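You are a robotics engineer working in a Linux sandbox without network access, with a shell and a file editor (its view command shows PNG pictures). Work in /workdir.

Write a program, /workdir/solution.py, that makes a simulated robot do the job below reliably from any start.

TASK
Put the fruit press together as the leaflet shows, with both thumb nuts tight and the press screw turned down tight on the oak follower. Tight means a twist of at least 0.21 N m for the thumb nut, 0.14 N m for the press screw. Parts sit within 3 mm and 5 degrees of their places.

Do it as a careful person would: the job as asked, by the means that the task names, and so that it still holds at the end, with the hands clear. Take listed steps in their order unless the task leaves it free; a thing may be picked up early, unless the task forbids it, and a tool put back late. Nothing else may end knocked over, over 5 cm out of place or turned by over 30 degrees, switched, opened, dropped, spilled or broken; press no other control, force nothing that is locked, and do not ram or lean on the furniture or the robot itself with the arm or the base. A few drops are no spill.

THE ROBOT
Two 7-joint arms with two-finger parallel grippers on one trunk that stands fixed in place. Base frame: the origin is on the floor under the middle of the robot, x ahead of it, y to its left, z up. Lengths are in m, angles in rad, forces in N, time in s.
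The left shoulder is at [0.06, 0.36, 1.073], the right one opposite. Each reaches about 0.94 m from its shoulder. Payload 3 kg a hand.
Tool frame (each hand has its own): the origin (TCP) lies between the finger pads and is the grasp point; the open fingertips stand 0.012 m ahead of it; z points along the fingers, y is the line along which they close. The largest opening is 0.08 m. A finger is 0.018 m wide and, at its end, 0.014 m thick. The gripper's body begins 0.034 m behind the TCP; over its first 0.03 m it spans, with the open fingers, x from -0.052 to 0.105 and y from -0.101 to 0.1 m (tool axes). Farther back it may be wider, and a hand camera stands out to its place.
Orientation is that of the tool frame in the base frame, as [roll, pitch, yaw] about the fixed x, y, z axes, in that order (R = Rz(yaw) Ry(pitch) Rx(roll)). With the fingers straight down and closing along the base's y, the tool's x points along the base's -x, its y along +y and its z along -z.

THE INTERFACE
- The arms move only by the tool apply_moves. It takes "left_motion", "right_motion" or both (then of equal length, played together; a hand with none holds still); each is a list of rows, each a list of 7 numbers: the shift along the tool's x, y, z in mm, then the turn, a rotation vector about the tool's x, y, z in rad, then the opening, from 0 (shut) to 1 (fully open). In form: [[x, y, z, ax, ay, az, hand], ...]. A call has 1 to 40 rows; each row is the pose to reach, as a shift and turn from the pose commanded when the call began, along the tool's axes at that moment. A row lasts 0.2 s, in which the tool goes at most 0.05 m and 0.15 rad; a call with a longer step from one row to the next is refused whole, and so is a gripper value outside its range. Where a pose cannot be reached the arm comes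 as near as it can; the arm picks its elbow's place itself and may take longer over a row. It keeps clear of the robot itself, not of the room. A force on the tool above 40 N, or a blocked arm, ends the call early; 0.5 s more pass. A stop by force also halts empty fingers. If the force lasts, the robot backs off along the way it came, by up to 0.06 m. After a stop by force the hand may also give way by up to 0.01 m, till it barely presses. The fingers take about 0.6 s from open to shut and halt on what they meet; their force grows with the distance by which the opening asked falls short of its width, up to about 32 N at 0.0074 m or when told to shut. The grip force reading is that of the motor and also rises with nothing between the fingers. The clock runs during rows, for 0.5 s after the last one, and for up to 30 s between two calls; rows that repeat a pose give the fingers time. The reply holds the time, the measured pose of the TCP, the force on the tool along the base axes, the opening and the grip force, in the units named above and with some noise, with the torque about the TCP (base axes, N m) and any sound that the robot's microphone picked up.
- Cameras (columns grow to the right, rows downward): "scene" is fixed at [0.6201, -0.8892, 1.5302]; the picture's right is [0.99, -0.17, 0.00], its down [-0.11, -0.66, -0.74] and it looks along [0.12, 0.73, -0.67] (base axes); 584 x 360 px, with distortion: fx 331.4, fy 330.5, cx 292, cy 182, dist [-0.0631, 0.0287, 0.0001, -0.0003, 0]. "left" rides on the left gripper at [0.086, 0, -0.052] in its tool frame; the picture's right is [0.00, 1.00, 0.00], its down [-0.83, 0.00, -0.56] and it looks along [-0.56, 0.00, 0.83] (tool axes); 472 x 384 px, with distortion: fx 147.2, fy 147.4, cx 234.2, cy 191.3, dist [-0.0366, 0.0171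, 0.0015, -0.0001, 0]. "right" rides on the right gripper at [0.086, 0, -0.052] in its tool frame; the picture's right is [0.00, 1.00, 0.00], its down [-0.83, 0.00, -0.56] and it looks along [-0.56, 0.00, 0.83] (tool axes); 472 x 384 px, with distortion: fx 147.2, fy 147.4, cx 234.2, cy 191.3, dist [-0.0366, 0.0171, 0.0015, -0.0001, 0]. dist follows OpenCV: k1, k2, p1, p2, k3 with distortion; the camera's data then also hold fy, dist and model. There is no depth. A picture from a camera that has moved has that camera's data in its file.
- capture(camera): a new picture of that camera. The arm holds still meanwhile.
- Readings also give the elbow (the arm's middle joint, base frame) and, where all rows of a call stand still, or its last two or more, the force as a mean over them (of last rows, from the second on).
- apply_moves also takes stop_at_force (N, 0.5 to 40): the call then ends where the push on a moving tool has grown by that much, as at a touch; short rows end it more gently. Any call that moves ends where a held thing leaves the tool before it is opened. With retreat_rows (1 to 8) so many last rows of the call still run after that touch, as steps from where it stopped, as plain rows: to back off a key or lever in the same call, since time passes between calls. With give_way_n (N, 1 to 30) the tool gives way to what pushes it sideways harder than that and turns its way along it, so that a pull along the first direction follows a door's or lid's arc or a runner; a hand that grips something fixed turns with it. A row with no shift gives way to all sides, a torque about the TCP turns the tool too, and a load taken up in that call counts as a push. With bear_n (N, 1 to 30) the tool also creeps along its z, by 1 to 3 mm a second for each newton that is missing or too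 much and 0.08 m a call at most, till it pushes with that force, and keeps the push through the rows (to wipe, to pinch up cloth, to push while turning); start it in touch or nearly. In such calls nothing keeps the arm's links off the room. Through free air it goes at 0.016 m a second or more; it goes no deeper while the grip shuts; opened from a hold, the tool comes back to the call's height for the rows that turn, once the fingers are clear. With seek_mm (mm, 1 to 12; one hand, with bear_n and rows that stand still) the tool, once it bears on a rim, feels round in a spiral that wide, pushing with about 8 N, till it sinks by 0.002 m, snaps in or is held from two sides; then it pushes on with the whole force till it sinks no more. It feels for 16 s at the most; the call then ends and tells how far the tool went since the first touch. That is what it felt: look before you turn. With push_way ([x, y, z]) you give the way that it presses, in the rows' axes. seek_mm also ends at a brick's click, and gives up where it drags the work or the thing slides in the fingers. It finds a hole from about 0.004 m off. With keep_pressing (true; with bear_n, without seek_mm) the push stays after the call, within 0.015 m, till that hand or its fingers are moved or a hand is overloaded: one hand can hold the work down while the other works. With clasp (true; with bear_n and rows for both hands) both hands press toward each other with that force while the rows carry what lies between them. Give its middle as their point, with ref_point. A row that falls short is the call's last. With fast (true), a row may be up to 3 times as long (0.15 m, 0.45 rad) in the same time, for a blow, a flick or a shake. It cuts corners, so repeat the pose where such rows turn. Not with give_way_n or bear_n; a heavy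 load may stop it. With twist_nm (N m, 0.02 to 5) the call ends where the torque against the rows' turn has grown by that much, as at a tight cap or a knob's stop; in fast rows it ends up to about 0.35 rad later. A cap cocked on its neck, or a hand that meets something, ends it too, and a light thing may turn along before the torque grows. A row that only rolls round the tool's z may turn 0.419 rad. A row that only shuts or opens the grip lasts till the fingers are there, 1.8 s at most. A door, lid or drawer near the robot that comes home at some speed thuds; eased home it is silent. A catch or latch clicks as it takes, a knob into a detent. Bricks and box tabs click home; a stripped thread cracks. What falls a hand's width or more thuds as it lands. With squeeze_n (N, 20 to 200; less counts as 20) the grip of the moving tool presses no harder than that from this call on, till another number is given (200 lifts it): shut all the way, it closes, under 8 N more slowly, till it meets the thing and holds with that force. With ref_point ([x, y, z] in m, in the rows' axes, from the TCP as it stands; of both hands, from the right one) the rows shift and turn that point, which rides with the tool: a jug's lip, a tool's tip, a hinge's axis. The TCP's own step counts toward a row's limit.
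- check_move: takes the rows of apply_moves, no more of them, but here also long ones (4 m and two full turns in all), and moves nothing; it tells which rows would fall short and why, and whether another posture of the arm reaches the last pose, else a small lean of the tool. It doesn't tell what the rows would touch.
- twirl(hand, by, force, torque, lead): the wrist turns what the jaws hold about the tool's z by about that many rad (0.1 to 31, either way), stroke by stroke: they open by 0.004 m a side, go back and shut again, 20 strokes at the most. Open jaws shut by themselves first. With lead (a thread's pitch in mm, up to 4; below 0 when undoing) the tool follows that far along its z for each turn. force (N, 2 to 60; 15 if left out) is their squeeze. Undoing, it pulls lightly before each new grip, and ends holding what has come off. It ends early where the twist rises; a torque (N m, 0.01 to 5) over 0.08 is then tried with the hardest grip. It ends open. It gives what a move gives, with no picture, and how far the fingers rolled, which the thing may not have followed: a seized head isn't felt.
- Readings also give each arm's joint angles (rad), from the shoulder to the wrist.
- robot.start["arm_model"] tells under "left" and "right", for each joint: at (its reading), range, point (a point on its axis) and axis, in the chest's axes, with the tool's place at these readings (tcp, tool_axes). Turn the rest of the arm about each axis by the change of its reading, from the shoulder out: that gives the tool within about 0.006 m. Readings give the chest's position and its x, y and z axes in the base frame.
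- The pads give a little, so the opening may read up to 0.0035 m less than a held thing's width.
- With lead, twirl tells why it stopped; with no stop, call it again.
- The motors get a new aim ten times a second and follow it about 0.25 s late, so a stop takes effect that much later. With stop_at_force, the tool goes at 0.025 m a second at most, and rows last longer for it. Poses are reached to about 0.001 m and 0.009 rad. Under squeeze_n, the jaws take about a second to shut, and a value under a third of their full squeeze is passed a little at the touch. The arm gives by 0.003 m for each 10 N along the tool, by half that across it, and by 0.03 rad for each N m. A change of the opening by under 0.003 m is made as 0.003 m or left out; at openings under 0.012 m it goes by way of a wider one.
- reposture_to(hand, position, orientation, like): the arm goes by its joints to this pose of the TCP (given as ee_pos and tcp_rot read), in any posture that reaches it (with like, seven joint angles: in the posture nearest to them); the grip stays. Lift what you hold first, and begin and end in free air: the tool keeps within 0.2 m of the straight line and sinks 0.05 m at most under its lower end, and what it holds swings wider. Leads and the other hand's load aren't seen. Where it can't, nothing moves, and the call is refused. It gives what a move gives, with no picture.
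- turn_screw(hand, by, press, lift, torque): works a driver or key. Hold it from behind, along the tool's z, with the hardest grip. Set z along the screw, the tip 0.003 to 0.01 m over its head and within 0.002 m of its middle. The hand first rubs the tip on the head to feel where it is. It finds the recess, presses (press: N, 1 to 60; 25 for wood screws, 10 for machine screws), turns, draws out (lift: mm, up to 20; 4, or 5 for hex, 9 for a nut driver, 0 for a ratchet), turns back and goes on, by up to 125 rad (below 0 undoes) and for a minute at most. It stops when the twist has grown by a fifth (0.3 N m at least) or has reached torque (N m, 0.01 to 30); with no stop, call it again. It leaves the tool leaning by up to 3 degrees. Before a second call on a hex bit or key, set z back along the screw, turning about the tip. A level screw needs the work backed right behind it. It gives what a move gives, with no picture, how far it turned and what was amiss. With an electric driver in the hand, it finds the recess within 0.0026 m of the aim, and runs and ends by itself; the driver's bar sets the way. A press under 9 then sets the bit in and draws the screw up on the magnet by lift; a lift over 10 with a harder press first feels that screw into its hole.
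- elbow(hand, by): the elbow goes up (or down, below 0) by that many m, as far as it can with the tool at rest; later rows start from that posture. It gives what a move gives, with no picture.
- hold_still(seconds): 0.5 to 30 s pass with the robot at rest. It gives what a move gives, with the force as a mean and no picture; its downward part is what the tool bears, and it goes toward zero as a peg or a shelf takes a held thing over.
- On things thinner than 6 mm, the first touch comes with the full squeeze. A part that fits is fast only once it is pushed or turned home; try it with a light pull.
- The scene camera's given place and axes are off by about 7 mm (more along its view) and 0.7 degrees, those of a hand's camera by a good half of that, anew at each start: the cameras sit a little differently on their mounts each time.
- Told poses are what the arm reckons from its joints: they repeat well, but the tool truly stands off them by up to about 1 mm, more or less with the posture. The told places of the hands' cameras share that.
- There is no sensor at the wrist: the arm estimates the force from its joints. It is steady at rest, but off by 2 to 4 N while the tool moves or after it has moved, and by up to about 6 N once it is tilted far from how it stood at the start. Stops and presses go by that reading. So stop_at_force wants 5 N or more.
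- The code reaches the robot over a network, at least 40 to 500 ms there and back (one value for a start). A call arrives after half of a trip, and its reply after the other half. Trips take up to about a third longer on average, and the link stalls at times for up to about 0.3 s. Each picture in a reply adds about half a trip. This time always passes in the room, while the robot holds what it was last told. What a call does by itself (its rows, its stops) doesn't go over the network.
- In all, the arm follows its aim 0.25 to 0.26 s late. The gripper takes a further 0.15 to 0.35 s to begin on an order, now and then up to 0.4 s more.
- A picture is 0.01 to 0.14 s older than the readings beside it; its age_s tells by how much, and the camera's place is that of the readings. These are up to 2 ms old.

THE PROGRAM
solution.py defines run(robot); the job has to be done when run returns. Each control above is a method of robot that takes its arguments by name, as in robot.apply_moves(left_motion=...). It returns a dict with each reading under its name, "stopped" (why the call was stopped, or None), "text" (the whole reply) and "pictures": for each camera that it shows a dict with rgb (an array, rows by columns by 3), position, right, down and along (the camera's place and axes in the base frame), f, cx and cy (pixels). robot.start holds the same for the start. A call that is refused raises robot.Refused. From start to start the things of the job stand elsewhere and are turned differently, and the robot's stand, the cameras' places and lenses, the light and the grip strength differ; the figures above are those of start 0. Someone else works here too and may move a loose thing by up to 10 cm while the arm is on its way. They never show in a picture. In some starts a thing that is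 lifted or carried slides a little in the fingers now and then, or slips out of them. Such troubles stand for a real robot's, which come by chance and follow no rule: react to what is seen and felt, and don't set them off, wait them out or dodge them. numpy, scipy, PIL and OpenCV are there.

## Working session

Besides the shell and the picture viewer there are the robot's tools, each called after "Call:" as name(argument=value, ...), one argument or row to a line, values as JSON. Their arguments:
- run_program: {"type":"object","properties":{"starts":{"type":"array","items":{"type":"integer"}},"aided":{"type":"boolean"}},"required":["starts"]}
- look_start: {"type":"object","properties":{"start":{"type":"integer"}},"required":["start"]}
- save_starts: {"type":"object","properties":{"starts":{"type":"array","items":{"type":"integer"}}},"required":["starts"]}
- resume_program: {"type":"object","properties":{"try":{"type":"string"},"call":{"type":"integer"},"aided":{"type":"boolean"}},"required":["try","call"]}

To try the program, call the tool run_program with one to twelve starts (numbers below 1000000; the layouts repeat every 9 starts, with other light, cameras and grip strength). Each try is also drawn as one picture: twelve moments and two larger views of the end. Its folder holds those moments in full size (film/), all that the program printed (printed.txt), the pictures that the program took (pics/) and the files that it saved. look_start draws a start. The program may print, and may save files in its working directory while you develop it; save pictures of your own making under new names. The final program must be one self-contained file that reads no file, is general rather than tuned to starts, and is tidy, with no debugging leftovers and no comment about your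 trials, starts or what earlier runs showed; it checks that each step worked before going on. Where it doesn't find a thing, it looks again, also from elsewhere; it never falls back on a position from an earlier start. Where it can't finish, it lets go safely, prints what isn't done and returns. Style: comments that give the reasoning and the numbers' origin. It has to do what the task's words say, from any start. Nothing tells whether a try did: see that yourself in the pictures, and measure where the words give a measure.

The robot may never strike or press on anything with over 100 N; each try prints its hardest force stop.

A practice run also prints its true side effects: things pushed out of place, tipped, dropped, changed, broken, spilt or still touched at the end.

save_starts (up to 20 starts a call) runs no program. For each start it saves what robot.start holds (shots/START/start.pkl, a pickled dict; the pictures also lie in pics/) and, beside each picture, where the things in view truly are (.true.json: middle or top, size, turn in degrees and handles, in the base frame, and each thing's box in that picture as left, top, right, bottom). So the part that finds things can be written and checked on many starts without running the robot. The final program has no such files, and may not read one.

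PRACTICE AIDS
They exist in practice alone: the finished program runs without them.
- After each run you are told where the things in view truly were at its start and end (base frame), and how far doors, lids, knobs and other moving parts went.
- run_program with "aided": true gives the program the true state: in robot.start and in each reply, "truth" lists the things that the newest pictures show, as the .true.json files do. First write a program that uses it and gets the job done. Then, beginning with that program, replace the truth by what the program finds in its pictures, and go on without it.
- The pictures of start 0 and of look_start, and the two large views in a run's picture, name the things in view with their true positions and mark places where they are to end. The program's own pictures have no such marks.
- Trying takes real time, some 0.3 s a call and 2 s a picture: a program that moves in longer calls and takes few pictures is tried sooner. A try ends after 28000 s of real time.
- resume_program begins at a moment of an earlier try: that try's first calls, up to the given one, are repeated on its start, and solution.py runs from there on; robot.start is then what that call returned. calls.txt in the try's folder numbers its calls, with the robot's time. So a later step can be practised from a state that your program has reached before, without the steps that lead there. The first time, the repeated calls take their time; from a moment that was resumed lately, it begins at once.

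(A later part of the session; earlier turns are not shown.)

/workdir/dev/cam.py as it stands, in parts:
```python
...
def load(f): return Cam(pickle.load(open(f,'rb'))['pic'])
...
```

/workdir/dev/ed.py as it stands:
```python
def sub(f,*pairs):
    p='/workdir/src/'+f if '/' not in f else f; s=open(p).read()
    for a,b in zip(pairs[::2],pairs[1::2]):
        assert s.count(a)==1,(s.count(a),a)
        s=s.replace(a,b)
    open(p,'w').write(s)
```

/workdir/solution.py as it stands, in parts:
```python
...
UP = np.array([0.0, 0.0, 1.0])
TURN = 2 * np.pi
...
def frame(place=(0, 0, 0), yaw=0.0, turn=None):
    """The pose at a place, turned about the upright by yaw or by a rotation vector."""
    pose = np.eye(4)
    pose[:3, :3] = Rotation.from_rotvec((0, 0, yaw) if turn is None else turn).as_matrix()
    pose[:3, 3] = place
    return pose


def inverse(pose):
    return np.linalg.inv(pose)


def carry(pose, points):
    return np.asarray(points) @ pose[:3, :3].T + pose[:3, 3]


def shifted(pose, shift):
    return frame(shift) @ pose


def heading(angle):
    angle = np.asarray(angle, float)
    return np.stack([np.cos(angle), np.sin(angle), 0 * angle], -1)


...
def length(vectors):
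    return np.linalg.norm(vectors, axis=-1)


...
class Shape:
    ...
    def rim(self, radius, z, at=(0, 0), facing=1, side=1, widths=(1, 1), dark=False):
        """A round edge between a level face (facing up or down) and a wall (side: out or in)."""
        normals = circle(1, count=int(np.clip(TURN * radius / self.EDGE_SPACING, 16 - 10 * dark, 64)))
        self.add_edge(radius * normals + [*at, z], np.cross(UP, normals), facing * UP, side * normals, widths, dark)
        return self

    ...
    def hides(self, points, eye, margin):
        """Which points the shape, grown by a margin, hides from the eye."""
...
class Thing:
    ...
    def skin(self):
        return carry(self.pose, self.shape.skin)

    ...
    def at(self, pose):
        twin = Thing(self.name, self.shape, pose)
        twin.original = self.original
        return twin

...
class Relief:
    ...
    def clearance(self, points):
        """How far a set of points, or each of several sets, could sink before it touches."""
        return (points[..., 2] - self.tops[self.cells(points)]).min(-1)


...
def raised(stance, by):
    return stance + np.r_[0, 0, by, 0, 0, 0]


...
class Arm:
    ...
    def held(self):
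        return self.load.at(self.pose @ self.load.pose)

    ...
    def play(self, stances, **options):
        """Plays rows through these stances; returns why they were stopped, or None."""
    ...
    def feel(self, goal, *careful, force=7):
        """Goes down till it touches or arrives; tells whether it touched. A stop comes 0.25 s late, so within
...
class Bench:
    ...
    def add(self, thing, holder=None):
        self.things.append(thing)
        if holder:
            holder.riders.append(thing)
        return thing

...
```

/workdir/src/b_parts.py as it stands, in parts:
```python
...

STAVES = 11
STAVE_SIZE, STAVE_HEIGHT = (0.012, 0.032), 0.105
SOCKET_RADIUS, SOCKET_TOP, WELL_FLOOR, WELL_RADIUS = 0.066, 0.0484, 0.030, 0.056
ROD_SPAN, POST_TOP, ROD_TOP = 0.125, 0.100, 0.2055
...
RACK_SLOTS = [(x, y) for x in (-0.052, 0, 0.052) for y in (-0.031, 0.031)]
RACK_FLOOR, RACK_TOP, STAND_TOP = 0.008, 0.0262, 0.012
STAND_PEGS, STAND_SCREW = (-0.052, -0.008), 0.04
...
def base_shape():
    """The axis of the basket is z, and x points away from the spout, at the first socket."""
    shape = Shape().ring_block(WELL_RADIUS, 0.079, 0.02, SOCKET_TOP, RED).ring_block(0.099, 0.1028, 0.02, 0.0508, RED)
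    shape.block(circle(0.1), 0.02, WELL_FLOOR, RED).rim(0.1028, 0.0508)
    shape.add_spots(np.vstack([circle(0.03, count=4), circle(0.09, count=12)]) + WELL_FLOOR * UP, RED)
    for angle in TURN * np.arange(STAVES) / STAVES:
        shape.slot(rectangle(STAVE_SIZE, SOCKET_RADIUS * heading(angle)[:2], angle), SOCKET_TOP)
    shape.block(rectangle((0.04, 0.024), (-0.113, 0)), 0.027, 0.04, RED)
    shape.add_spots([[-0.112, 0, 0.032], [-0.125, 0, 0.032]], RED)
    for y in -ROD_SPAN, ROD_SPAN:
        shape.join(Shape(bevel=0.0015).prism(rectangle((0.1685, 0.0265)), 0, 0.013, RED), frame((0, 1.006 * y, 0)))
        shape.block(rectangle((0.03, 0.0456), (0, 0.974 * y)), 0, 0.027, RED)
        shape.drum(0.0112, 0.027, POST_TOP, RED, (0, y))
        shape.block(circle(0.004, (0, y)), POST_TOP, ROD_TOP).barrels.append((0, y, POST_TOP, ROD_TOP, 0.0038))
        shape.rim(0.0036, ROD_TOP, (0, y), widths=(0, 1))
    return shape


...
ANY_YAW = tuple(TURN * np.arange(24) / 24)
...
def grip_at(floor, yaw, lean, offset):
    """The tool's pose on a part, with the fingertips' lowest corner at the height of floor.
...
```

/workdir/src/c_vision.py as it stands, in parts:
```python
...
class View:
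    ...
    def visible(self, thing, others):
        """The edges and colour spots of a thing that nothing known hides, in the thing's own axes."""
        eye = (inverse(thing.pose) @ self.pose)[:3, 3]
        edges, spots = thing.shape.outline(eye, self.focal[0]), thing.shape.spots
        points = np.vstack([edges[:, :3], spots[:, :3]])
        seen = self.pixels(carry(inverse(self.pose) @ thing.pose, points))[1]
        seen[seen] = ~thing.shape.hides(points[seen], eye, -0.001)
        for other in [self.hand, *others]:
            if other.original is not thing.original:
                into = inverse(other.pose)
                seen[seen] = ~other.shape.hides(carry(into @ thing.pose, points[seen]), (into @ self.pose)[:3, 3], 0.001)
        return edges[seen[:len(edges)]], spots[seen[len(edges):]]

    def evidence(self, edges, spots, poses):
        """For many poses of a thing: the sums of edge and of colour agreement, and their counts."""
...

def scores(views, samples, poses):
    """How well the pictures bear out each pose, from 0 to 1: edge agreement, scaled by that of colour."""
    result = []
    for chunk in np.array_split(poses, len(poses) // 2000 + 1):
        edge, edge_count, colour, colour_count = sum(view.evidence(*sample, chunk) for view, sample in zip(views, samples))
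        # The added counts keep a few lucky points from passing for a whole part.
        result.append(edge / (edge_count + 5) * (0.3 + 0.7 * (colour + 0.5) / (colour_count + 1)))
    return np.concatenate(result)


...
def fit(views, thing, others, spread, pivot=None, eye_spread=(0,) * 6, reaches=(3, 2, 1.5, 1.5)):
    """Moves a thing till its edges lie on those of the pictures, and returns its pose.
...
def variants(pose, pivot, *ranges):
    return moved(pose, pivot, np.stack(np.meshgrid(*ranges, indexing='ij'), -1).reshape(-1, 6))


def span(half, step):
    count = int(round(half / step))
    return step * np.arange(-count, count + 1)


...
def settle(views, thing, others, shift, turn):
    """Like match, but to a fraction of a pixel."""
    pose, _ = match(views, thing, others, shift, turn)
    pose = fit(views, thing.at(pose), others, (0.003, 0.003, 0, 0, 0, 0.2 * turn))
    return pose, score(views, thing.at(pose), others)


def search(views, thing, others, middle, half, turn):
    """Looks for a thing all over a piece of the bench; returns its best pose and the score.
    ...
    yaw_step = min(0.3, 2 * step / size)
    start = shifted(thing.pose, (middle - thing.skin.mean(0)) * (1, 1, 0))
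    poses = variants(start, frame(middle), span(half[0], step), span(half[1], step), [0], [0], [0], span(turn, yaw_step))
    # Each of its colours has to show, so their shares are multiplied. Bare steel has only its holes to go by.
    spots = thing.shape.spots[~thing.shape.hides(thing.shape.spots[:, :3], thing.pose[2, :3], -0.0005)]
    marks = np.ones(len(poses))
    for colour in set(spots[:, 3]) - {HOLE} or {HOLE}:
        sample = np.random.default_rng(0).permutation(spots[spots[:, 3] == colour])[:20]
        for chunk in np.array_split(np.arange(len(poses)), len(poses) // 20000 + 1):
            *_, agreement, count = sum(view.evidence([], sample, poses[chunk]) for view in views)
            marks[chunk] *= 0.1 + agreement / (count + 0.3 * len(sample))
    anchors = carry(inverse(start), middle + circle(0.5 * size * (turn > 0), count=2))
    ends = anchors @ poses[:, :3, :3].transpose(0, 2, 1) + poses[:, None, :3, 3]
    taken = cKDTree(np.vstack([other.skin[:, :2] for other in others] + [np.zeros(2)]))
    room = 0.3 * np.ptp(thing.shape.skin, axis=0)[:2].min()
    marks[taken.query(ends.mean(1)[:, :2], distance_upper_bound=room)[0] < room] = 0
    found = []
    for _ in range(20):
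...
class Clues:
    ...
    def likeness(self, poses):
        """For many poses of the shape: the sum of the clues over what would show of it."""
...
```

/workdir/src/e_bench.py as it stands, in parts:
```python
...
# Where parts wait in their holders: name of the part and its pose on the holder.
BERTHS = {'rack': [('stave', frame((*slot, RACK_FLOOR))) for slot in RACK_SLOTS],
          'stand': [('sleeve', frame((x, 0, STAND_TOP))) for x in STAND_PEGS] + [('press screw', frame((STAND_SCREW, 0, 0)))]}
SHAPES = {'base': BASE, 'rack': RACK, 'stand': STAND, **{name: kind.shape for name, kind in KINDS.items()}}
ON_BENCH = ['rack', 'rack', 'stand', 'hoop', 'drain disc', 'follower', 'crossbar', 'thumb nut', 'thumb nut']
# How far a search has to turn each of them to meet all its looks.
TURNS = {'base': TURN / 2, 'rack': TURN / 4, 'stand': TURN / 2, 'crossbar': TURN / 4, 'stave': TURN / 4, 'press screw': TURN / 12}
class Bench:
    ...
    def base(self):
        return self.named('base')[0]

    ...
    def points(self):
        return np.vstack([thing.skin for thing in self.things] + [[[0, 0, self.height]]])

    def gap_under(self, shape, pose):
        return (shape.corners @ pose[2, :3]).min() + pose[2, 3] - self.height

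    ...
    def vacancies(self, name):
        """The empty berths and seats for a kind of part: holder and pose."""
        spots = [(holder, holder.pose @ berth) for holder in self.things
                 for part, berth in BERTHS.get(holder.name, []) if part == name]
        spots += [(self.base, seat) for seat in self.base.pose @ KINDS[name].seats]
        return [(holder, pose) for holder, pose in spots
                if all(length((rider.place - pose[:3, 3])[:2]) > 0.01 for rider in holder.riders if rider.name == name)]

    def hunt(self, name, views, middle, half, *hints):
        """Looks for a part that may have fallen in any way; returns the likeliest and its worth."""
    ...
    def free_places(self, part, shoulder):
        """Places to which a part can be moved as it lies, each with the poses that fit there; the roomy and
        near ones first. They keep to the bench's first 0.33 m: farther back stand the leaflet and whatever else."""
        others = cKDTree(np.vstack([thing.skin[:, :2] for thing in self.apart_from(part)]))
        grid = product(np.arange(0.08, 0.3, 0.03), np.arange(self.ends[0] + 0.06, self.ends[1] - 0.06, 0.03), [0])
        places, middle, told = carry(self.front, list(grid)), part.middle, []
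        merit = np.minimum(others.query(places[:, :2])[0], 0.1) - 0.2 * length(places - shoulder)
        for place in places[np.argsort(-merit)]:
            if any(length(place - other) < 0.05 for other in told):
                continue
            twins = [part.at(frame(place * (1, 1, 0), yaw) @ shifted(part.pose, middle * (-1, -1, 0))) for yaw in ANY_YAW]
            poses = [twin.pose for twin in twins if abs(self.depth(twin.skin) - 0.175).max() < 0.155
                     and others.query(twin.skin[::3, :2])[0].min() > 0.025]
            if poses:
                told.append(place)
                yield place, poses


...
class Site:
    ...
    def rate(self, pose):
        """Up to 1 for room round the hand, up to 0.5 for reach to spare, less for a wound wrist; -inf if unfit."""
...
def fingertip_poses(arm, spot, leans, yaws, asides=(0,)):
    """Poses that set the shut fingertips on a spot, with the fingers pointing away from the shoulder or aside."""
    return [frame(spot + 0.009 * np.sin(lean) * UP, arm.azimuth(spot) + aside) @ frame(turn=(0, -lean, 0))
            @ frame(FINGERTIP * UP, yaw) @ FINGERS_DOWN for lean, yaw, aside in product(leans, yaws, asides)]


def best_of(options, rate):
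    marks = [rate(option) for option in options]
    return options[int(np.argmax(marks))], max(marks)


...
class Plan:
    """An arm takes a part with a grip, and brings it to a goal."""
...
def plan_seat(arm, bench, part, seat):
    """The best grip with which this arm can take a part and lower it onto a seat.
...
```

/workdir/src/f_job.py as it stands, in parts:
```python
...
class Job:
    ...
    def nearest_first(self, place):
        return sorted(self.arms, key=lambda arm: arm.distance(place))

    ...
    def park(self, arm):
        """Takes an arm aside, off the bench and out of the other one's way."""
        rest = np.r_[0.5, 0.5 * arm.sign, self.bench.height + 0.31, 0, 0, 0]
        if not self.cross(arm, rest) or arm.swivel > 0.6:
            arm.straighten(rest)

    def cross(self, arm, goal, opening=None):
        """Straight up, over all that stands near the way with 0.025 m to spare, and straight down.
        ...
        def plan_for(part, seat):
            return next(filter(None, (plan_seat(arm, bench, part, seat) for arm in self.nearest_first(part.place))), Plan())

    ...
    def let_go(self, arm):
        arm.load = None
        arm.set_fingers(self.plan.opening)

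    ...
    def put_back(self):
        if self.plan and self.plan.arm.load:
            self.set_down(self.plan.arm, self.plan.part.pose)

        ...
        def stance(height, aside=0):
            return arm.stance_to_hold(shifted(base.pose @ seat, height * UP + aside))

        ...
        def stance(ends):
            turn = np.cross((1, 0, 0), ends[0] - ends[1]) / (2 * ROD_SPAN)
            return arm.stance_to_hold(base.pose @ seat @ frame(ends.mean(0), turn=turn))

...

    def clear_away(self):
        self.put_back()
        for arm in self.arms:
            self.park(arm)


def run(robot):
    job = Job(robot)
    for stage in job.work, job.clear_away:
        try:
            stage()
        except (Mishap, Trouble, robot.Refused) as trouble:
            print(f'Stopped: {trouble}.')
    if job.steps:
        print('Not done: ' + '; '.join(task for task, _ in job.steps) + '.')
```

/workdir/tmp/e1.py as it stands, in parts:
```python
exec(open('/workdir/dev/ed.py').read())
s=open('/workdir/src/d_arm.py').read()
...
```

```bash
cd /workdir; awk 'length > 125 {print FILENAME":"FNR": "length}' src/*.py; cat dev/ed.py; ls runs | tail -12; cat runs/033_start51/printed.txt
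```

```text
src/c_vision.py:185: 127
src/c_vision.py:257: 129
src/c_vision.py:338: 135
src/e_bench.py:9: 126
src/e_bench.py:13: 130
src/f_job.py:181: 131
src/f_job.py:186: 128
src/f_job.py:359: 133
src/f_job.py:472: 137
def sub(f,*pairs):
    p='/workdir/src/'+f if '/' not in f else f; s=open(p).read()
    for a,b in zip(pairs[::2],pairs[1::2]):
        assert s.count(a)==1,(s.count(a),a)
        s=s.replace(a,b)
    open(p,'w').write(s)
032_start37
032_start39
032_start43
033_start51
033_start52
033_start53
033_start54
033_start55
033_start56
033_start57
033_start58
033_start59
put in stave 3 of 11: the stave slipped out of the fingers
put in stave 7 of 11: the stave slipped out of the fingers
put in follower 1 of 1: the follower slipped out of the fingers
tighten thumb nut 1 of 2: the thumb nut is not tight on its seat
tighten thumb nut 2 of 2: the thumb nut is not tight on its seat
tighten thumb nut 2 of 2: the thumb nut is not tight on its seat
calls 446 sim 1826.5 real 3343
```

View /workdir/runs/033_start51/film.png

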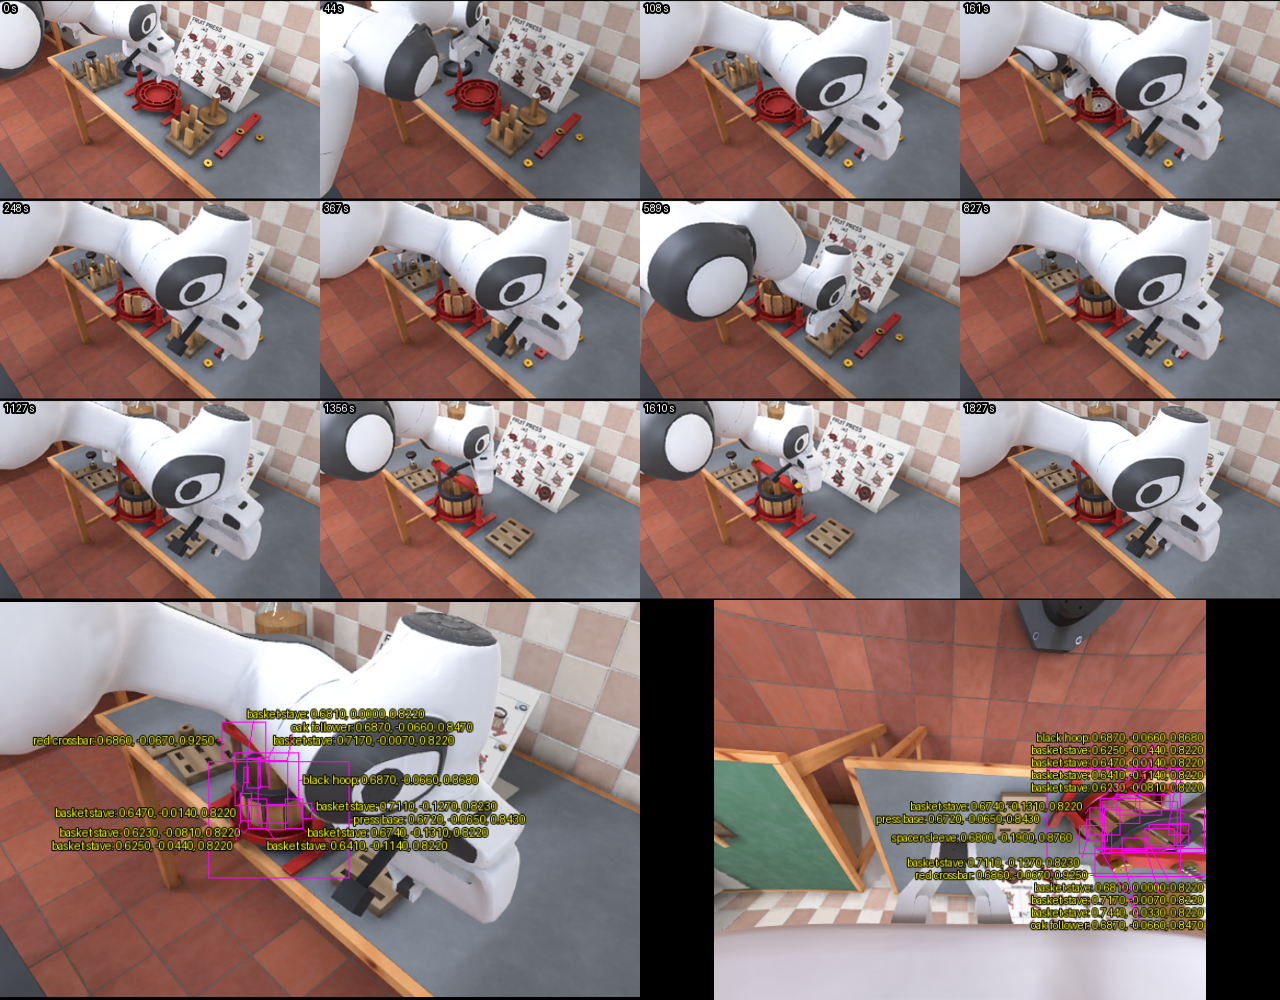

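```bash
cd /workdir; awk 'length > 120 {print FILENAME":"FNR": "length": "$0}' src/*.py
```

```text
src/b_parts.py:47: 121:     shape.rim(0.0745, 0, facing=-1, side=-1, widths=(0.004, 0.018)).rim(0.0613, 0.018, facing=-1, side=-1, widths=(0, 0))
src/b_parts.py:63: 125:     """Only the long edges of the bar's top, closely sampled: they pass 0.05 m under the camera of the hand that holds it."""
src/b_parts.py:164: 121: SOCKETS = [frame(SOCKET_RADIUS * heading(angle) + WELL_FLOOR * UP, angle) for angle in TURN * np.arange(STAVES) / STAVES]
src/c_vision.py:94: 121:                 seen[seen] = ~other.shape.hides(carry(into @ thing.pose, points[seen]), (into @ self.pose)[:3, 3], 0.001)
src/c_vision.py:145: 123:         edge, edge_count, colour, colour_count = sum(view.evidence(*sample, chunk) for view, sample in zip(views, samples))
src/c_vision.py:185: 127:                 rates = np.c_[slope @ axes, np.cross(points - origin, slope) @ axes, -slope, -np.cross(points, slope)] * spread
src/c_vision.py:237: 121:     poses = variants(start, frame(middle), span(half[0], step), span(half[1], step), [0], [0], [0], span(turn, yaw_step))
src/c_vision.py:257: 129:     return max((settle(views, thing.at(pose), others, 0.006, 0.1 * (turn > 0)) for pose, _ in found[:4]), key=lambda hit: hit[1])
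src/c_vision.py:313: 123:     return thing.at(fit(views, thing, others, (0.002, 0.002, 0.002, 0.1, 0.1, 0.1), frame(thing.middle), reaches=(2, 1.5)))
src/c_vision.py:318: 123:     poses = variants(thing.pose, thing.pose, [0], [0], np.arange(0, 0.035, 0.003), span(0.3, 0.025), span(0.3, 0.025), [0])
src/c_vision.py:338: 135:         return np.concatenate([sum(clue.likeness(chunk) for clue in clues) for chunk in np.array_split(poses, len(poses) // 2000 + 1)])
src/c_vision.py:342: 124:         poses[:, :3, :3] = Rotation.from_euler('ZYZ', np.insert(dice.uniform(0, TURN, (count, 2)), 1, tilts, 1)).as_matrix()
src/c_vision.py:345: 121:         poses[:, 2, 3] -= relief.clearance(clues[0].points @ poses[:, :3, :3].transpose(0, 2, 1) + poses[:, None, :3, 3])
src/e_bench.py:9: 126:           'stand': [('sleeve', frame((x, 0, STAND_TOP))) for x in STAND_PEGS] + [('press screw', frame((STAND_SCREW, 0, 0)))]}
src/e_bench.py:13: 130: TURNS = {'base': TURN / 2, 'rack': TURN / 4, 'stand': TURN / 2, 'crossbar': TURN / 4, 'stave': TURN / 4, 'press screw': TURN / 12}
src/e_bench.py:149: 124:         standing, _ = search(views, part.at(frame(self.height * UP)), self.things, middle, (half, half), TURNS.get(name, 0))
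src/e_bench.py:210: 122:             twins = [part.at(frame(place * (1, 1, 0), yaw) @ shifted(part.pose, middle * (-1, -1, 0))) for yaw in ANY_YAW]
src/f_job.py:95: 124:         """Pictures of a place from three sides, with the hand at a height over the bench or as little higher as it must."""
src/f_job.py:181: 131:             room = min(others.query(base.skin[::3] + share * shift, distance_upper_bound=0.02)[0].min() for share in (0.3, 0.6, 1))
src/f_job.py:186: 128:         shift, _ = best_of([np.array([-x, x * slant, 0]) for x in np.arange(0, 0.2, 0.01) for slant in (0, -0.15, 0.15)], worth)
src/f_job.py:210: 121:                 part, worth = bench.hunt(name, views, place, 0.2, *(trace for trace in self.trail if trace.name == name))
src/f_job.py:229: 124:             return next(filter(None, (plan_seat(arm, bench, part, seat) for arm in self.nearest_first(part.place))), Plan())
src/f_job.py:232: 123:         plans = filter(None, (plan_for(part, seat) for holder, seat in bench.vacancies(part.name) if holder is bench.base))
src/f_job.py:347: 123:         marks = scores(views, [view.visible(held, others) for view in views], poses) - (length(shifts[:, :2]) / 0.007) ** 2
src/f_job.py:351: 121:         arm.load.pose = inverse(arm.pose) @ fit(views, held, others, (0.0007, 0.0003, 0.0003, 0.003, 0.005, 0.003), pads)
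src/f_job.py:359: 133:         change = inverse(pads) @ fit([view], edges.at(best), [], (0, 0.001, 0.003, 0, 0.05, 0.01), pads) @ inverse(edges.pose) @ pads
src/f_job.py:402: 123:             touched = arm.feel(raised(arm.aim, goal - start), *(stance(z)[2] for z in (kind.entry, kind.mouth, kind.last)))
src/f_job.py:459: 125:                 # One end at a time is pressed down and rubbed in a zigzag, of which the joints' friction swallows 1 to 2 mm.
src/f_job.py:463: 123:                 sway = np.where(rubbed[:, None], (0.0025, 0.004, 0), (0.0025, 0, 0)) * self.dice.choice((-1.3, -1, 1, 1.3))
src/f_job.py:464: 123:                 arm.play([stance(row) for row in ends + shares * (goal - ends) + sway * np.sin(TURN * shares * (1, 5, 0))])
src/f_job.py:472: 137:             pose, mark = best_of(fingertip_poses(arm, spot, (0, 0.1, 0.2, 0.3), ANY_YAW), lambda pose: site.rate(pose) - 30 * pose[2, 2])
src/f_job.py:544: 125:         grip, mark = best_of([grip_at(kind.floor, yaw, 0, 0) for yaw in kind.yaws], lambda grip: site.rate(part.pose @ grip))
```

```bash
cd /workdir; cat > /tmp/e.py <<'EOF'
exec(open('/workdir/dev/ed.py').read())
sub('b_parts.py',
"""    shape.rim(0.0745, 0, facing=-1, side=-1, widths=(0.004, 0.018)).rim(0.0613, 0.018, facing=-1, side=-1, widths=(0, 0))
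""","""    shape.rim(0.0745, 0, facing=-1, side=-1, widths=(0.004, 0.018))
    shape.rim(0.0613, 0.018, facing=-1, side=-1, widths=(0, 0))
""",
'''    """Only the long edges of the bar's top, closely sampled: they pass 0.05 m under the camera of the hand that holds it."""''',
'''    """Only the long edges of the bar's top, closely sampled: in the hand they pass 0.05 m under the camera."""''',
"""SOCKETS = [frame(SOCKET_RADIUS * heading(angle) + WELL_FLOOR * UP, angle) for angle in TURN * np.arange(STAVES) / STAVES]
""","""SOCKETS = [frame(SOCKET_RADIUS * heading(angle) + WELL_FLOOR * UP, angle) for angle in SOCKET_ANGLES]
""",
"""    for angle in TURN * np.arange(STAVES) / STAVES:
""","""    for angle in SOCKET_ANGLES:
""",
"""STAVES = 11
""","""STAVES = 11
SOCKET_ANGLES = TURN * np.arange(STAVES) / STAVES
""")
sub('c_vision.py',
"""                into = inverse(other.pose)
                seen[seen] = ~other.shape.hides(carry(into @ thing.pose, points[seen]), (into @ self.pose)[:3, 3], 0.001)
""","""                into = inverse(other.pose) @ thing.pose
                seen[seen] = ~other.shape.hides(carry(into, points[seen]), carry(into, eye), 0.001)
""",
"""    for chunk in np.array_split(poses, len(poses) // 2000 + 1):
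        edge, edge_count, colour, colour_count = sum(view.evidence(*sample, chunk) for view, sample in zip(views, samples))
""","""    for chunk in chunks(poses):
        sums = [view.evidence(*sample, chunk) for view, sample in zip(views, samples)]
        edge, edge_count, colour, colour_count = sum(sums)
""",
"""def scores(views, samples, poses):""",'''def chunks(items, size=2000):
    """Pieces of an array that are small enough to be worked on at once."""
    return np.array_split(items, len(items) // size + 1)


def scores(views, samples, poses):''',
"""                rates = np.c_[slope @ axes, np.cross(points - origin, slope) @ axes, -slope, -np.cross(points, slope)] * spread
""","""                rates = spread * np.c_[slope @ axes, np.cross(points - origin, slope) @ axes,
                                       -slope, -np.cross(points, slope)]
""",
"""    poses = variants(start, frame(middle), span(half[0], step), span(half[1], step), [0], [0], [0], span(turn, yaw_step))
""","""    poses = variants(start, frame(middle), span(half[0], step), span(half[1], step), [0], [0], [0],
                     span(turn, yaw_step))
""",
"""        for chunk in np.array_split(np.arange(len(poses)), len(poses) // 20000 + 1):
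""","""        for chunk in chunks(np.arange(len(poses)), 20000):
""",
"""    return max((settle(views, thing.at(pose), others, 0.006, 0.1 * (turn > 0)) for pose, _ in found[:4]), key=lambda hit: hit[1])
""","""    settled = [settle(views, thing.at(pose), others, 0.006, 0.1 * (turn > 0)) for pose, _ in found[:4]]
    return max(settled, key=lambda hit: hit[1])
""",
"""    return thing.at(fit(views, thing, others, (0.002, 0.002, 0.002, 0.1, 0.1, 0.1), frame(thing.middle), reaches=(2, 1.5)))
""","""    spread = 0.002, 0.002, 0.002, 0.1, 0.1, 0.1
    return thing.at(fit(views, thing, others, spread, frame(thing.middle), reaches=(2, 1.5)))
""",
"""    poses = variants(thing.pose, thing.pose, [0], [0], np.arange(0, 0.035, 0.003), span(0.3, 0.025), span(0.3, 0.025), [0])
""","""    tilts = span(0.3, 0.025)
    poses = variants(thing.pose, thing.pose, [0], [0], np.arange(0, 0.035, 0.003), tilts, tilts, [0])
""",
"""        return np.concatenate([sum(clue.likeness(chunk) for clue in clues) for chunk in np.array_split(poses, len(poses) // 2000 + 1)])
""","""        return np.concatenate([sum(clue.likeness(chunk) for clue in clues) for chunk in chunks(poses)])
""",
"""        poses[:, :3, :3] = Rotation.from_euler('ZYZ', np.insert(dice.uniform(0, TURN, (count, 2)), 1, tilts, 1)).as_matrix()
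""","""        angles = np.insert(dice.uniform(0, TURN, (count, 2)), 1, tilts, 1)
        poses[:, :3, :3] = Rotation.from_euler('ZYZ', angles).as_matrix()
""",
"""        poses[:, 2, 3] -= relief.clearance(clues[0].points @ poses[:, :3, :3].transpose(0, 2, 1) + poses[:, None, :3, 3])
""","""        skins = clues[0].points @ poses[:, :3, :3].transpose(0, 2, 1) + poses[:, None, :3, 3]
        poses[:, 2, 3] -= relief.clearance(skins)
""")
sub('e_bench.py',
"""BERTHS = {'rack': [('stave', frame((*slot, RACK_FLOOR))) for slot in RACK_SLOTS],
          'stand': [('sleeve', frame((x, 0, STAND_TOP))) for x in STAND_PEGS] + [('press screw', frame((STAND_SCREW, 0, 0)))]}
""","""BERTHS = {'rack': [('stave', frame((*slot, RACK_FLOOR))) for slot in RACK_SLOTS],
          'stand': [*(('sleeve', frame((x, 0, STAND_TOP))) for x in STAND_PEGS),
                    ('press screw', frame((STAND_SCREW, 0, 0)))]}
""",
"""TURNS = {'base': TURN / 2, 'rack': TURN / 4, 'stand': TURN / 2, 'crossbar': TURN / 4, 'stave': TURN / 4, 'press screw': TURN / 12}
""","""TURNS = {'base': TURN / 2, 'rack': TURN / 4, 'stand': TURN / 2,
         'crossbar': TURN / 4, 'stave': TURN / 4, 'press screw': TURN / 12}
""",
"""        standing, _ = search(views, part.at(frame(self.height * UP)), self.things, middle, (half, half), TURNS.get(name, 0))
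""","""        upright = part.at(frame(self.height * UP))
        standing, _ = search(views, upright, self.things, middle, (half, half), TURNS.get(name, 0))
""",
"""            twins = [part.at(frame(place * (1, 1, 0), yaw) @ shifted(part.pose, middle * (-1, -1, 0))) for yaw in ANY_YAW]
""","""            twins = [part.at(frame(place * (1, 1, 0), yaw) @ centred) for yaw in ANY_YAW]
""",
"""        places, middle, told = carry(self.front, list(grid)), part.middle, []
""","""        places, centred, told = carry(self.front, list(grid)), shifted(part.pose, part.middle * (-1, -1, 0)), []
""")
sub('f_job.py',
'''        """Pictures of a place from three sides, with the hand at a height over the bench or as little higher as it must."""''',
'''        """Pictures of a place from three sides, from a height over the bench or as little higher as need be."""''',
"""            room = min(others.query(base.skin[::3] + share * shift, distance_upper_bound=0.02)[0].min() for share in (0.3, 0.6, 1))
""","""            swept = np.vstack([base.skin[::3] + share * shift for share in (0.3, 0.6, 1)])
            room = others.query(swept, distance_upper_bound=0.02)[0].min()
""",
"""        shift, _ = best_of([np.array([-x, x * slant, 0]) for x in np.arange(0, 0.2, 0.01) for slant in (0, -0.15, 0.15)], worth)
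""","""        shifts = [np.array([-x, x * aside, 0]) for x in np.arange(0, 0.2, 0.01) for aside in (0, -0.15, 0.15)]
        shift, _ = best_of(shifts, worth)
""",
"""                part, worth = bench.hunt(name, views, place, 0.2, *(trace for trace in self.trail if trace.name == name))
""","""                hints = [trace for trace in self.trail if trace.name == name]
                part, worth = bench.hunt(name, views, place, 0.2, *hints)
""",
"""            return next(filter(None, (plan_seat(arm, bench, part, seat) for arm in self.nearest_first(part.place))), Plan())
""","""            plans = (plan_seat(arm, bench, part, seat) for arm in self.nearest_first(part.place))
            return next(filter(None, plans), Plan())
""",
"""        plans = filter(None, (plan_for(part, seat) for holder, seat in bench.vacancies(part.name) if holder is bench.base))
""","""        seats = [seat for holder, seat in bench.vacancies(part.name) if holder is bench.base]
        plans = filter(None, (plan_for(part, seat) for seat in seats))
""",
"""        marks = scores(views, [view.visible(held, others) for view in views], poses) - (length(shifts[:, :2]) / 0.007) ** 2
""","""        marks = scores(views, [view.visible(held, others) for view in views], poses)
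        marks -= (length(shifts[:, :2]) / 0.007) ** 2
""",
"""        arm.load.pose = inverse(arm.pose) @ fit(views, held, others, (0.0007, 0.0003, 0.0003, 0.003, 0.005, 0.003), pads)
""","""        spread = 0.0007, 0.0003, 0.0003, 0.003, 0.005, 0.003
        arm.load.pose = inverse(arm.pose) @ fit(views, held, others, spread, pads)
""",
"""        change = inverse(pads) @ fit([view], edges.at(best), [], (0, 0.001, 0.003, 0, 0.05, 0.01), pads) @ inverse(edges.pose) @ pads
""","""        seen = fit([view], edges.at(best), [], (0, 0.001, 0.003, 0, 0.05, 0.01), pads)
        change = inverse(pads) @ seen @ inverse(edges.pose) @ pads
""",
"""            touched = arm.feel(raised(arm.aim, goal - start), *(stance(z)[2] for z in (kind.entry, kind.mouth, kind.last)))
""","""            ledges = [stance(z)[2] for z in (kind.entry, kind.mouth, kind.last)]
            touched = arm.feel(raised(arm.aim, goal - start), *ledges)
""",
"""                # One end at a time is pressed down and rubbed in a zigzag, of which the joints' friction swallows 1 to 2 mm.
""","""                # One end at a time is pressed down and rubbed in a zigzag. The zigzag is wider than the
                # picture's error, as the joints' friction swallows 1 to 2 mm of it.
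""",
"""                sway = np.where(rubbed[:, None], (0.0025, 0.004, 0), (0.0025, 0, 0)) * self.dice.choice((-1.3, -1, 1, 1.3))
                arm.play([stance(row) for row in ends + shares * (goal - ends) + sway * np.sin(TURN * shares * (1, 5, 0))])
""","""                sway = np.where(rubbed[:, None], (0.0025, 0.004, 0), (0.0025, 0, 0))
                zigzag = sway * self.dice.choice((-1.3, -1, 1, 1.3)) * np.sin(TURN * shares * (1, 5, 0))
                arm.play([stance(row) for row in ends + shares * (goal - ends) + zigzag])
""",
"""            pose, mark = best_of(fingertip_poses(arm, spot, (0, 0.1, 0.2, 0.3), ANY_YAW), lambda pose: site.rate(pose) - 30 * pose[2, 2])
""","""            poses = fingertip_poses(arm, spot, (0, 0.1, 0.2, 0.3), ANY_YAW)
            pose, mark = best_of(poses, lambda pose: site.rate(pose) - 30 * pose[2, 2])
""",
"""        grip, mark = best_of([grip_at(kind.floor, yaw, 0, 0) for yaw in kind.yaws], lambda grip: site.rate(part.pose @ grip))
""","""        grips = [grip_at(kind.floor, yaw, 0, 0) for yaw in kind.yaws]
        grip, mark = best_of(grips, lambda grip: site.rate(part.pose @ grip))
""",
"""    def clear_away(self):
        self.put_back()
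        for arm in self.arms:
            self.park(arm)
""",'''    # Ending

    def let_down(self):
        """A part that could not be put back is lowered where it is, and let go once something bears it."""
        for arm in self.arms:
            if arm.load and arm.feel(raised(arm.aim, -self.bench.gap_under(arm.load.shape, arm.held.pose) - 0.01)):
                self.let_go(arm)

    def clear_away(self):
        for arm in self.arms:
            self.park(arm)
''',
"""    for stage in job.work, job.clear_away:
""","""    for stage in job.work, job.put_back, job.let_down, job.clear_away:
""")
EOF
python3 /tmp/e.py; awk 'length > 120 {print FILENAME":"FNR": "length": "$0}' src/*.py; dev/build.sh final; python3 -m pyflakes solution.py 2>&1 | head; cat dev/tail.py
```

```text
2058 solution.py
python3.13: No module named pyflakes


# ======== development wrapper (not part of the final program) ========
import pickle as _pk, time as _tm, traceback as _tb
np.set_printoptions(suppress=True, linewidth=250, precision=4)
_S = dict(calls=0, n=0, t=0.0, log=None, job=None)
def _log(*a):
    print(f"[{_S['calls']} {_S['t']:.0f}]", *a, file=_S['log'], flush=True)
def _mm(x): return (np.asarray(x) * 1000).round(1)
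def _d6(A, B):
    M = inverse(A) @ B
    return f'{_mm(M[:3,3])} {_mm(Rotation.from_matrix(M[:3,:3]).as_rotvec()).round()}'
class _Robot:
    def __init__(s, r): s.r = r; s.start = r.start; s.Refused = r.Refused
    def __getattr__(s, name):
        def call(**k):
            r = getattr(s.r, name)(**k); _S['calls'] += 1
            if 'time' in r: _S['t'] = r['time']
            if name != 'capture':
                h = k.get('hand') or ('left' if 'left_motion' in k else 'right')
                extra = {x: r[x] for x in r if not x.startswith(('left', 'right', 'chest', 'text', 'pic', 'stop', 'time', 'truth'))}
                _log('  ', name[:5], h[0], len(k.get(h + '_motion', [])), 'F' if 'stop_at_force' in k else '', r[h + '_ee_pos'], r[h + '_wrist_force'], r[h + '_gripper_width'], r[h + '_finger_force'], (r['stopped'] or '')[:60], extra or '', 'J', np.round(r[h + '_joint angles'][:3], 2))
            return r
        return call
def _wrap(owner, name, after):
    f = getattr(owner, name) if isinstance(owner, type) else owner[name]
    def g(*a, **k): return after(f, *a, **k)
    if isinstance(owner, type): setattr(owner, name, g)
    else: owner[name] = g
def _things(b): return [(t.name, t.pose, b.things.index(b.holder_of(t)) if b.holder_of(t) else None) for t in b.things]
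def _view(f, s, picture, eye, hand):
    f(s, picture, eye, hand); job = _S['job']; arm = [a for a in job.arms if a.eye is eye][0]
    pic = dict(picture); pic['rgb'] = cv2.imencode('.png', pic['rgb'])[1]
    _pk.dump(dict(pic=pic, tool=hand.pose, width=arm.width, eye=(eye.correction, eye.grey), side=arm.side, things=_things(job.bench), height=job.bench.height, front=job.bench.front,
                  load=arm.load and (arm.load.name, arm.load.pose)), open(f"v{_S['calls']:04d}.pk", 'wb'))
    _log('look', arm.side[0], 'drift', _mm(arm.drift))
_wrap(View, '__init__', _view)
def _settle(f, views, thing, *a):
    r = f(views, thing, *a)
    if not _S.get('quiet'): _log('settle', thing.name, _d6(thing.pose, r[0]), f'{r[1]:.2f}')
    return r
_wrap(globals(), 'settle', _settle)
def _search(f, views, thing, *a):
    if _S.get('quiet'): return f(views, thing, *a)
    _S['quiet'] = 1; r = f(views, thing, *a); _S['quiet'] = 0
    _log('search', thing.name, r[0][:3, 3], f'{bearing(r[0][:3,0]):.2f} up {r[0][2,:3].round(1)} score {r[1]:.2f}'); return r
_wrap(globals(), 'search', _search)
def _measure(f, s, arm, *a):
    p = arm.load.pose.copy(); r = f(s, arm, *a); _log('inhand', arm.load.name, _d6(p, arm.load.pose), _S.get('score')); return r
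def _cbase(f, s, *a):
    b = s.bench.base.pose; f(s, *a); _log('base', _d6(b, s.bench.base.pose), _S.get('score'))
_wrap(Job, 'check_base', _cbase)
def _hunt(f, s, name, views, middle, half, *a):
    _S['quiet'] = 2; t, w = f(s, name, views, middle, half, *a); _S['quiet'] = 0
    _log('hunt', name, half, t.middle, f'tilt {np.degrees(t.tilt):.0f} worth {w:.2f}')
    _pk.dump((name, t.pose, w, middle, half, [h.pose for h in a]), open(f"h{_S['calls']:04d}.pk", 'wb')); return t, w
_wrap(Bench, 'hunt', _hunt)
def _setdown(f, s, arm, pose):
    _log('setdown', arm.load.name, pose[:3, 3], f'tilt {np.degrees(arm.load.at(pose).tilt):.0f}', arm.stance_for(pose @ inverse(arm.load.pose)).round(3)); return f(s, arm, pose)
_wrap(Job, 'set_down', _setdown)
def _drag(f, s, p):
    _log('drag', p.part.name, p.part.middle, p.part.at(p.goal).middle, round(bearing((p.goal @ inverse(p.part.pose))[:3, 0]), 2)); return f(s, p)
_wrap(Job, 'drag', _drag)
def _score(f, *a):
    r = f(*a); _S['score'] = round(float(r), 2); return r
_wrap(globals(), 'score', _score)
_wrap(Job, 'measure_load', _measure)
def _touch(f, s, spot, *a):
    r = f(s, spot, *a); _log('touch', spot, _mm(r)); return r
_wrap(Job, 'touch', _touch)
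def _take(f, s, p):
    _log('take', p.part.name, p.arm.side, p.arm.stance_for(p.part.pose @ p.grip).round(3), f'tilt {np.degrees(p.part.tilt):.0f} width {p.width}'); return f(s, p)
_wrap(Job, 'take', _take)
def _lower(f, s, arm, seat, *a):
    _S['seat'] = seat; _log('lower', arm.load.name, seat[:3, 3], arm.stance_for(s.bench.base.pose @ seat @ inverse(arm.load.pose)).round(3))
    try: return f(s, arm, seat, *a)
    finally: _S['seat'] = None
_wrap(Job, 'lower', _lower); _wrap(Job, 'lower_bar', _lower)
def _pivot(f, s, arm):
    p = arm.load.pose.copy(); f(s, arm); h = circle(ROD_SPAN, count=2)
    _log('pivot', _d6(p, arm.load.pose), 'ends', *_mm(carry(inverse(s.bench.base.pose @ _S['seat']) @ arm.held.pose, h) - h))
_wrap(Job, 'measure_pivot', _pivot)
def _feel(f, s, *a, **k):
    r = f(s, *a, **k)
    if s.load and _S.get('seat') is not None: _log('felt', s.load.name, r, _d6(_S['job'].bench.base.pose @ _S['seat'], s.pose @ s.load.pose))
    return r
_wrap(Arm, 'feel', _feel)
def _adopt(f, s):
    if hasattr(s, 'aim'): _log('adopt', _mm(s.drift))
    f(s)
_wrap(Arm, 'adopt_reading', _adopt)
def _init(f, s, robot):
    f(s, robot); _S['job'] = s
    def step(task, g):
        _log('=====', task)
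        _pk.dump(dict(things=_things(s.bench), height=s.bench.height, front=s.bench.front, ends=s.bench.ends, left=len(s.steps), task=task, trail=[(t.name, t.pose) for t in s.trail], busy=s.busy and s.busy.side,
                      arms=[dict(aim=a.aim, opening=a.opening, eye=(a.eye.correction, a.eye.grey), load=a.load and (a.load.name, a.load.pose), lw=a.load_width) for a in s.arms]), open(f"s{_S['calls']:04d}.pk", 'wb'))
        if _STOP and _STOP in task: raise Trouble('dev stop')
        try: return g()
        except Exception as e:
            _log('!!!!!', type(e).__name__, e); raise
    s.steps = [(t, partial(step, t, g)) for t, g in s.steps]
    if _RESUME:
        d = _pk.load(open(_RESUME, 'rb')); b = s.bench; b.height, b.front, b.ends = d['height'], d['front'], d['ends']; _S['calls'] = int(_RESUME[-7:-3])
        b.things = [Thing(n, SHAPES[n], p) for n, p, h in d['things']]
        for t, (n, p, h) in zip(b.things, d['things']):
            if h is not None: b.things[h].riders.append(t)
        s.steps = s.steps[[t for t, _ in s.steps].index(d['task']):]; s.trail = [Thing(n, SHAPES[n], p) for n, p in d['trail']]
        for a, e in zip(s.arms, d['arms']):
            a.aim, a.opening, (a.eye.correction, a.eye.grey), a.load_width = e['aim'], e['opening'], e['eye'], e['lw']
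            a.load = e['load'] and Thing(e['load'][0], SHAPES[e['load'][0]], e['load'][1])
            if d['busy'] == a.side: s.busy = a
_wrap(Job, '__init__', _init)
_run = run
def run(robot):
    _S['log'] = open('log.txt', 'w'); t0 = _tm.time()
    try: _run(_Robot(robot))
    except Exception: print(_tb.format_exc().replace('^','').replace('~','')[-700:])
    print('calls', _S['calls'], 'sim', _S['t'], 'real', round(_tm.time() - t0))
```

```bash
cd /workdir; cat dev/vt.py; ls runs/033_start51 | grep -E '^h' ; cat > /tmp/names.py <<'EOF'
import symtable, builtins, ast, sys
src=open('/workdir/solution.py').read()
top=symtable.symtable(src,'s','exec')
defined={s.get_name() for s in top.get_symbols() if s.is_assigned() or s.is_imported() or s.is_namespace()}
used=set()
def walk(t):
    for s in t.get_symbols():
        if s.is_referenced() and (s.is_global() or t is top):
            used.add(s.get_name())
            if s.get_name() not in defined and not hasattr(builtins,s.get_name()): print('undefined',t.get_name(),s.get_name())
        if t is not top and t.get_type()=='function' and s.is_local() and not s.is_referenced() and s.get_name()!='_':
            if not any(s.get_name() in [x.get_name() for x in c.get_symbols()] for c in t.get_children()): print('unused local',t.get_name(),s.get_name())
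    for c in t.get_children(): walk(c)
walk(top)
print('unused globals',defined-used)
tree=ast.parse(src)
attrs={n.attr for n in ast.walk(tree) if isinstance(n,ast.Attribute)}
for c in tree.body:
    if isinstance(c,ast.ClassDef):
        for f in c.body:
            if isinstance(f,ast.FunctionDef) and f.name not in attrs and not f.name.startswith('__'): print('unused method',c.name,f.name)
EOF
python3 /tmp/names.py
```

```text
import sys,pickle,glob,os,time
src=''.join(open(f).read() for f in sorted(glob.glob('/workdir/src/[a-z]_*.py')))
exec(compile(src,'all','exec'))
np.set_printoptions(suppress=True,linewidth=200,precision=4)
CAMMOUNT=np.eye(4); CAMMOUNT[:3,:3]=Rotation.from_matrix(np.c_[[0,1,0],[-0.83,0,-0.56],[-0.56,0,0.83]]).as_matrix(); CAMMOUNT[:3,3]=[0.086,0,-0.052]
_H={}
def H(o):
    if o not in _H: _H[o]=finger_shape(o)
    return _H[o]
def caleye(c):
    e=Eye(); e.correction=frame(c[:3],turn=-np.array(c[3:])); return e
def loadv(f,eye,o=0.08):
    d=pickle.load(open(f,'rb')); T=np.eye(4); T[:3,3],T[:3,:3]=d['tcp']
    return View(d['pic'],eye,Thing('hand',H(o),T))
def overlay(items,out='/workdir/tmp/a.png',cell=(600,450),cols=3,maxsc=6):
    ims=[]
    for it in items:
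        v,things,others=it[:3]; label=it[3] if len(it)>3 else ''
        pts=[]
        for t in things:
            e,s=v.visible(t,others); M=inverse(v.pose)@t.pose
            pts.append((v.pixels(carry(M,e[:,:3]))[0],v.pixels(carry(M,s[:,:3]))[0]))
        allp=np.vstack([p[0] for p in pts]+[np.zeros((0,2))])
        if len(allp)==0: allp=np.array([[0,0],[472,300]])
        lo,hi=allp.min(0)-8,allp.max(0)+8; sc=min(maxsc,*(np.array(cell)/(hi-lo))); c=(lo+hi)/2
        A=np.array([[sc,0,cell[0]/2-sc*c[0]],[0,sc,cell[1]/2-sc*c[1]]])
        im=cv2.warpAffine(v.image[:,:,::-1].astype(np.uint8),A,cell,flags=cv2.INTER_CUBIC)
        for e,s in pts:
            for u in e@A[:,:2].T+A[:,2]: cv2.circle(im,tuple((u*8).astype(int)),8,(0,255,0),-1,cv2.LINE_AA,3)
            for u in s@A[:,:2].T+A[:,2]: cv2.circle(im,tuple((u*8).astype(int)),10,(255,255,0),-1,cv2.LINE_AA,3)
        cv2.putText(im,label,(5,15),0,0.5,(0,255,255),1); ims.append(im)
    while len(ims)%cols: ims.append(ims[0]*0)
    cv2.imwrite(out,np.vstack([np.hstack(ims[i:i+cols]) for i in range(0,len(ims),cols)]))
def yawof(T): return bearing(T[:3,0])
def loadp(run,n):
    """a picture saved by the dev wrapper: view, bench, held thing"""
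    f=glob.glob(f'/workdir/runs/{run}*/v{n:04d}.pk')[0]; d=pickle.load(open(f,'rb')); pic=dict(d['pic']); pic['rgb']=cv2.imdecode(pic['rgb'],1)
    eye=Eye(); eye.correction,eye.grey=d['eye']; v=View(pic,eye,Thing('fingers',finger_shape(d['width']),d['tool'])); v.side=d['side']
    b=Bench(); b.height,b.front=d['height'],d['front']; b.ends=pickle.load(open(sorted(glob.glob(os.path.dirname(f)+'/s*.pk'))[-1],'rb'))['ends']; b.things=[Thing(k,SHAPES[k],p) for k,p,h in d['things']]
    for t,(k,p,h) in zip(b.things,d['things']):
        if h is not None: b.things[h].riders.append(t)
    if b.ends is None and b.named('base'): b.ends=b.base.place[1]+np.array([-0.65,0.65])
    held=d['load'] and Thing(d['load'][0],SHAPES[d['load'][0]],d['tool']@d['load'][1])
    return v,b,held
import re
def d6(A,B):
    M=inverse(A)@B; return f'{(M[:3,3]*1e3).round(1)} {(Rotation.from_matrix(M[:3,:3]).as_rotvec()*1e3).round()}'
def events(run,pat):
    return [(int(l[1:].split()[0]),l.split('] ',1)[1].strip()) for l in open(glob.glob(f'/workdir/runs/{run}/log.txt')[0]) if re.search(pat,l)]
class Fake: pass
def mkjob(run,task):
    """the job as it stood when a step first began"""
    r=Fake(); r.start=pickle.load(open('/workdir/shots/0/start.pkl','rb')); job=Job(r); b=job.bench
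    d=next(d for d in (pickle.load(open(f,'rb')) for f in sorted(glob.glob(f'/workdir/runs/{run}/s0*.pk'))) if task in d['task'])
    b.height,b.front,b.ends=d['height'],d['front'],d['ends']
    b.things=[Thing(n,SHAPES[n],p) for n,p,h in d['things']]
    for t,(n,p,h) in zip(b.things,d['things']):
        if h is not None: b.things[h].riders.append(t)
    return job
def pstr(p):
    if not p: return 'NONE'
    s0,s1=p.arm.stance_for(p.part.pose@p.grip),p.arm.stance_for(p.goal@p.grip)
    return f'{p.arm.side[0]} w{p.width} y{s0[3]:.1f}>{s1[3]:.1f} l{length(s0[4:]):.2f}>{length(s1[4:]):.2f} t{np.degrees(p.part.tilt):.0f}>{np.degrees(p.part.at(p.goal).tilt):.0f} m{p.mark:.1f}'
h0088.pk
h0095.pk
h0172.pk
h0179.pk
h0277.pk
h0284.pk
unused local on_rods height
unused local genexpr .0
unused local genexpr .0
unused local genexpr .0
unused local genexpr .0
unused local genexpr .0
unused local scores chunk
unused local score others
unused local genexpr .0
unused local genexpr .0
unused local fit others
unused local match others
unused local genexpr .0
unused local genexpr .0
unused local rock others
unused local genexpr .0
unused local genexpr .0
unused local genexpr .0
unused local genexpr .0
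unused local named name
unused local seated name
unused local genexpr .0
unused local apart_from thing
unused local genexpr .0
unused local genexpr .0
unused local genexpr .0
unused local genexpr .0
unused local genexpr .0
unused local genexpr .0
unused local genexpr .0
unused local free_places centred
unused local genexpr .0
unused local fingertip_poses arm
unused local fingertip_poses spot
unused local best_of rate
unused local plan_seat offset
unused local landings site
unused local __init__ name
unused local __init__ verb
unused local __init__ step
unused local genexpr .0
unused local genexpr .0
unused local genexpr .0
unused local genexpr .0
unused local genexpr .0
unused local genexpr .0
unused local genexpr .0
unused local measure_pivot self
unused local genexpr .0
unused local lower_bar stance
unused local genexpr .0
unused local genexpr .0
unused globals {'RACK_FLOOR', 'run'}
```

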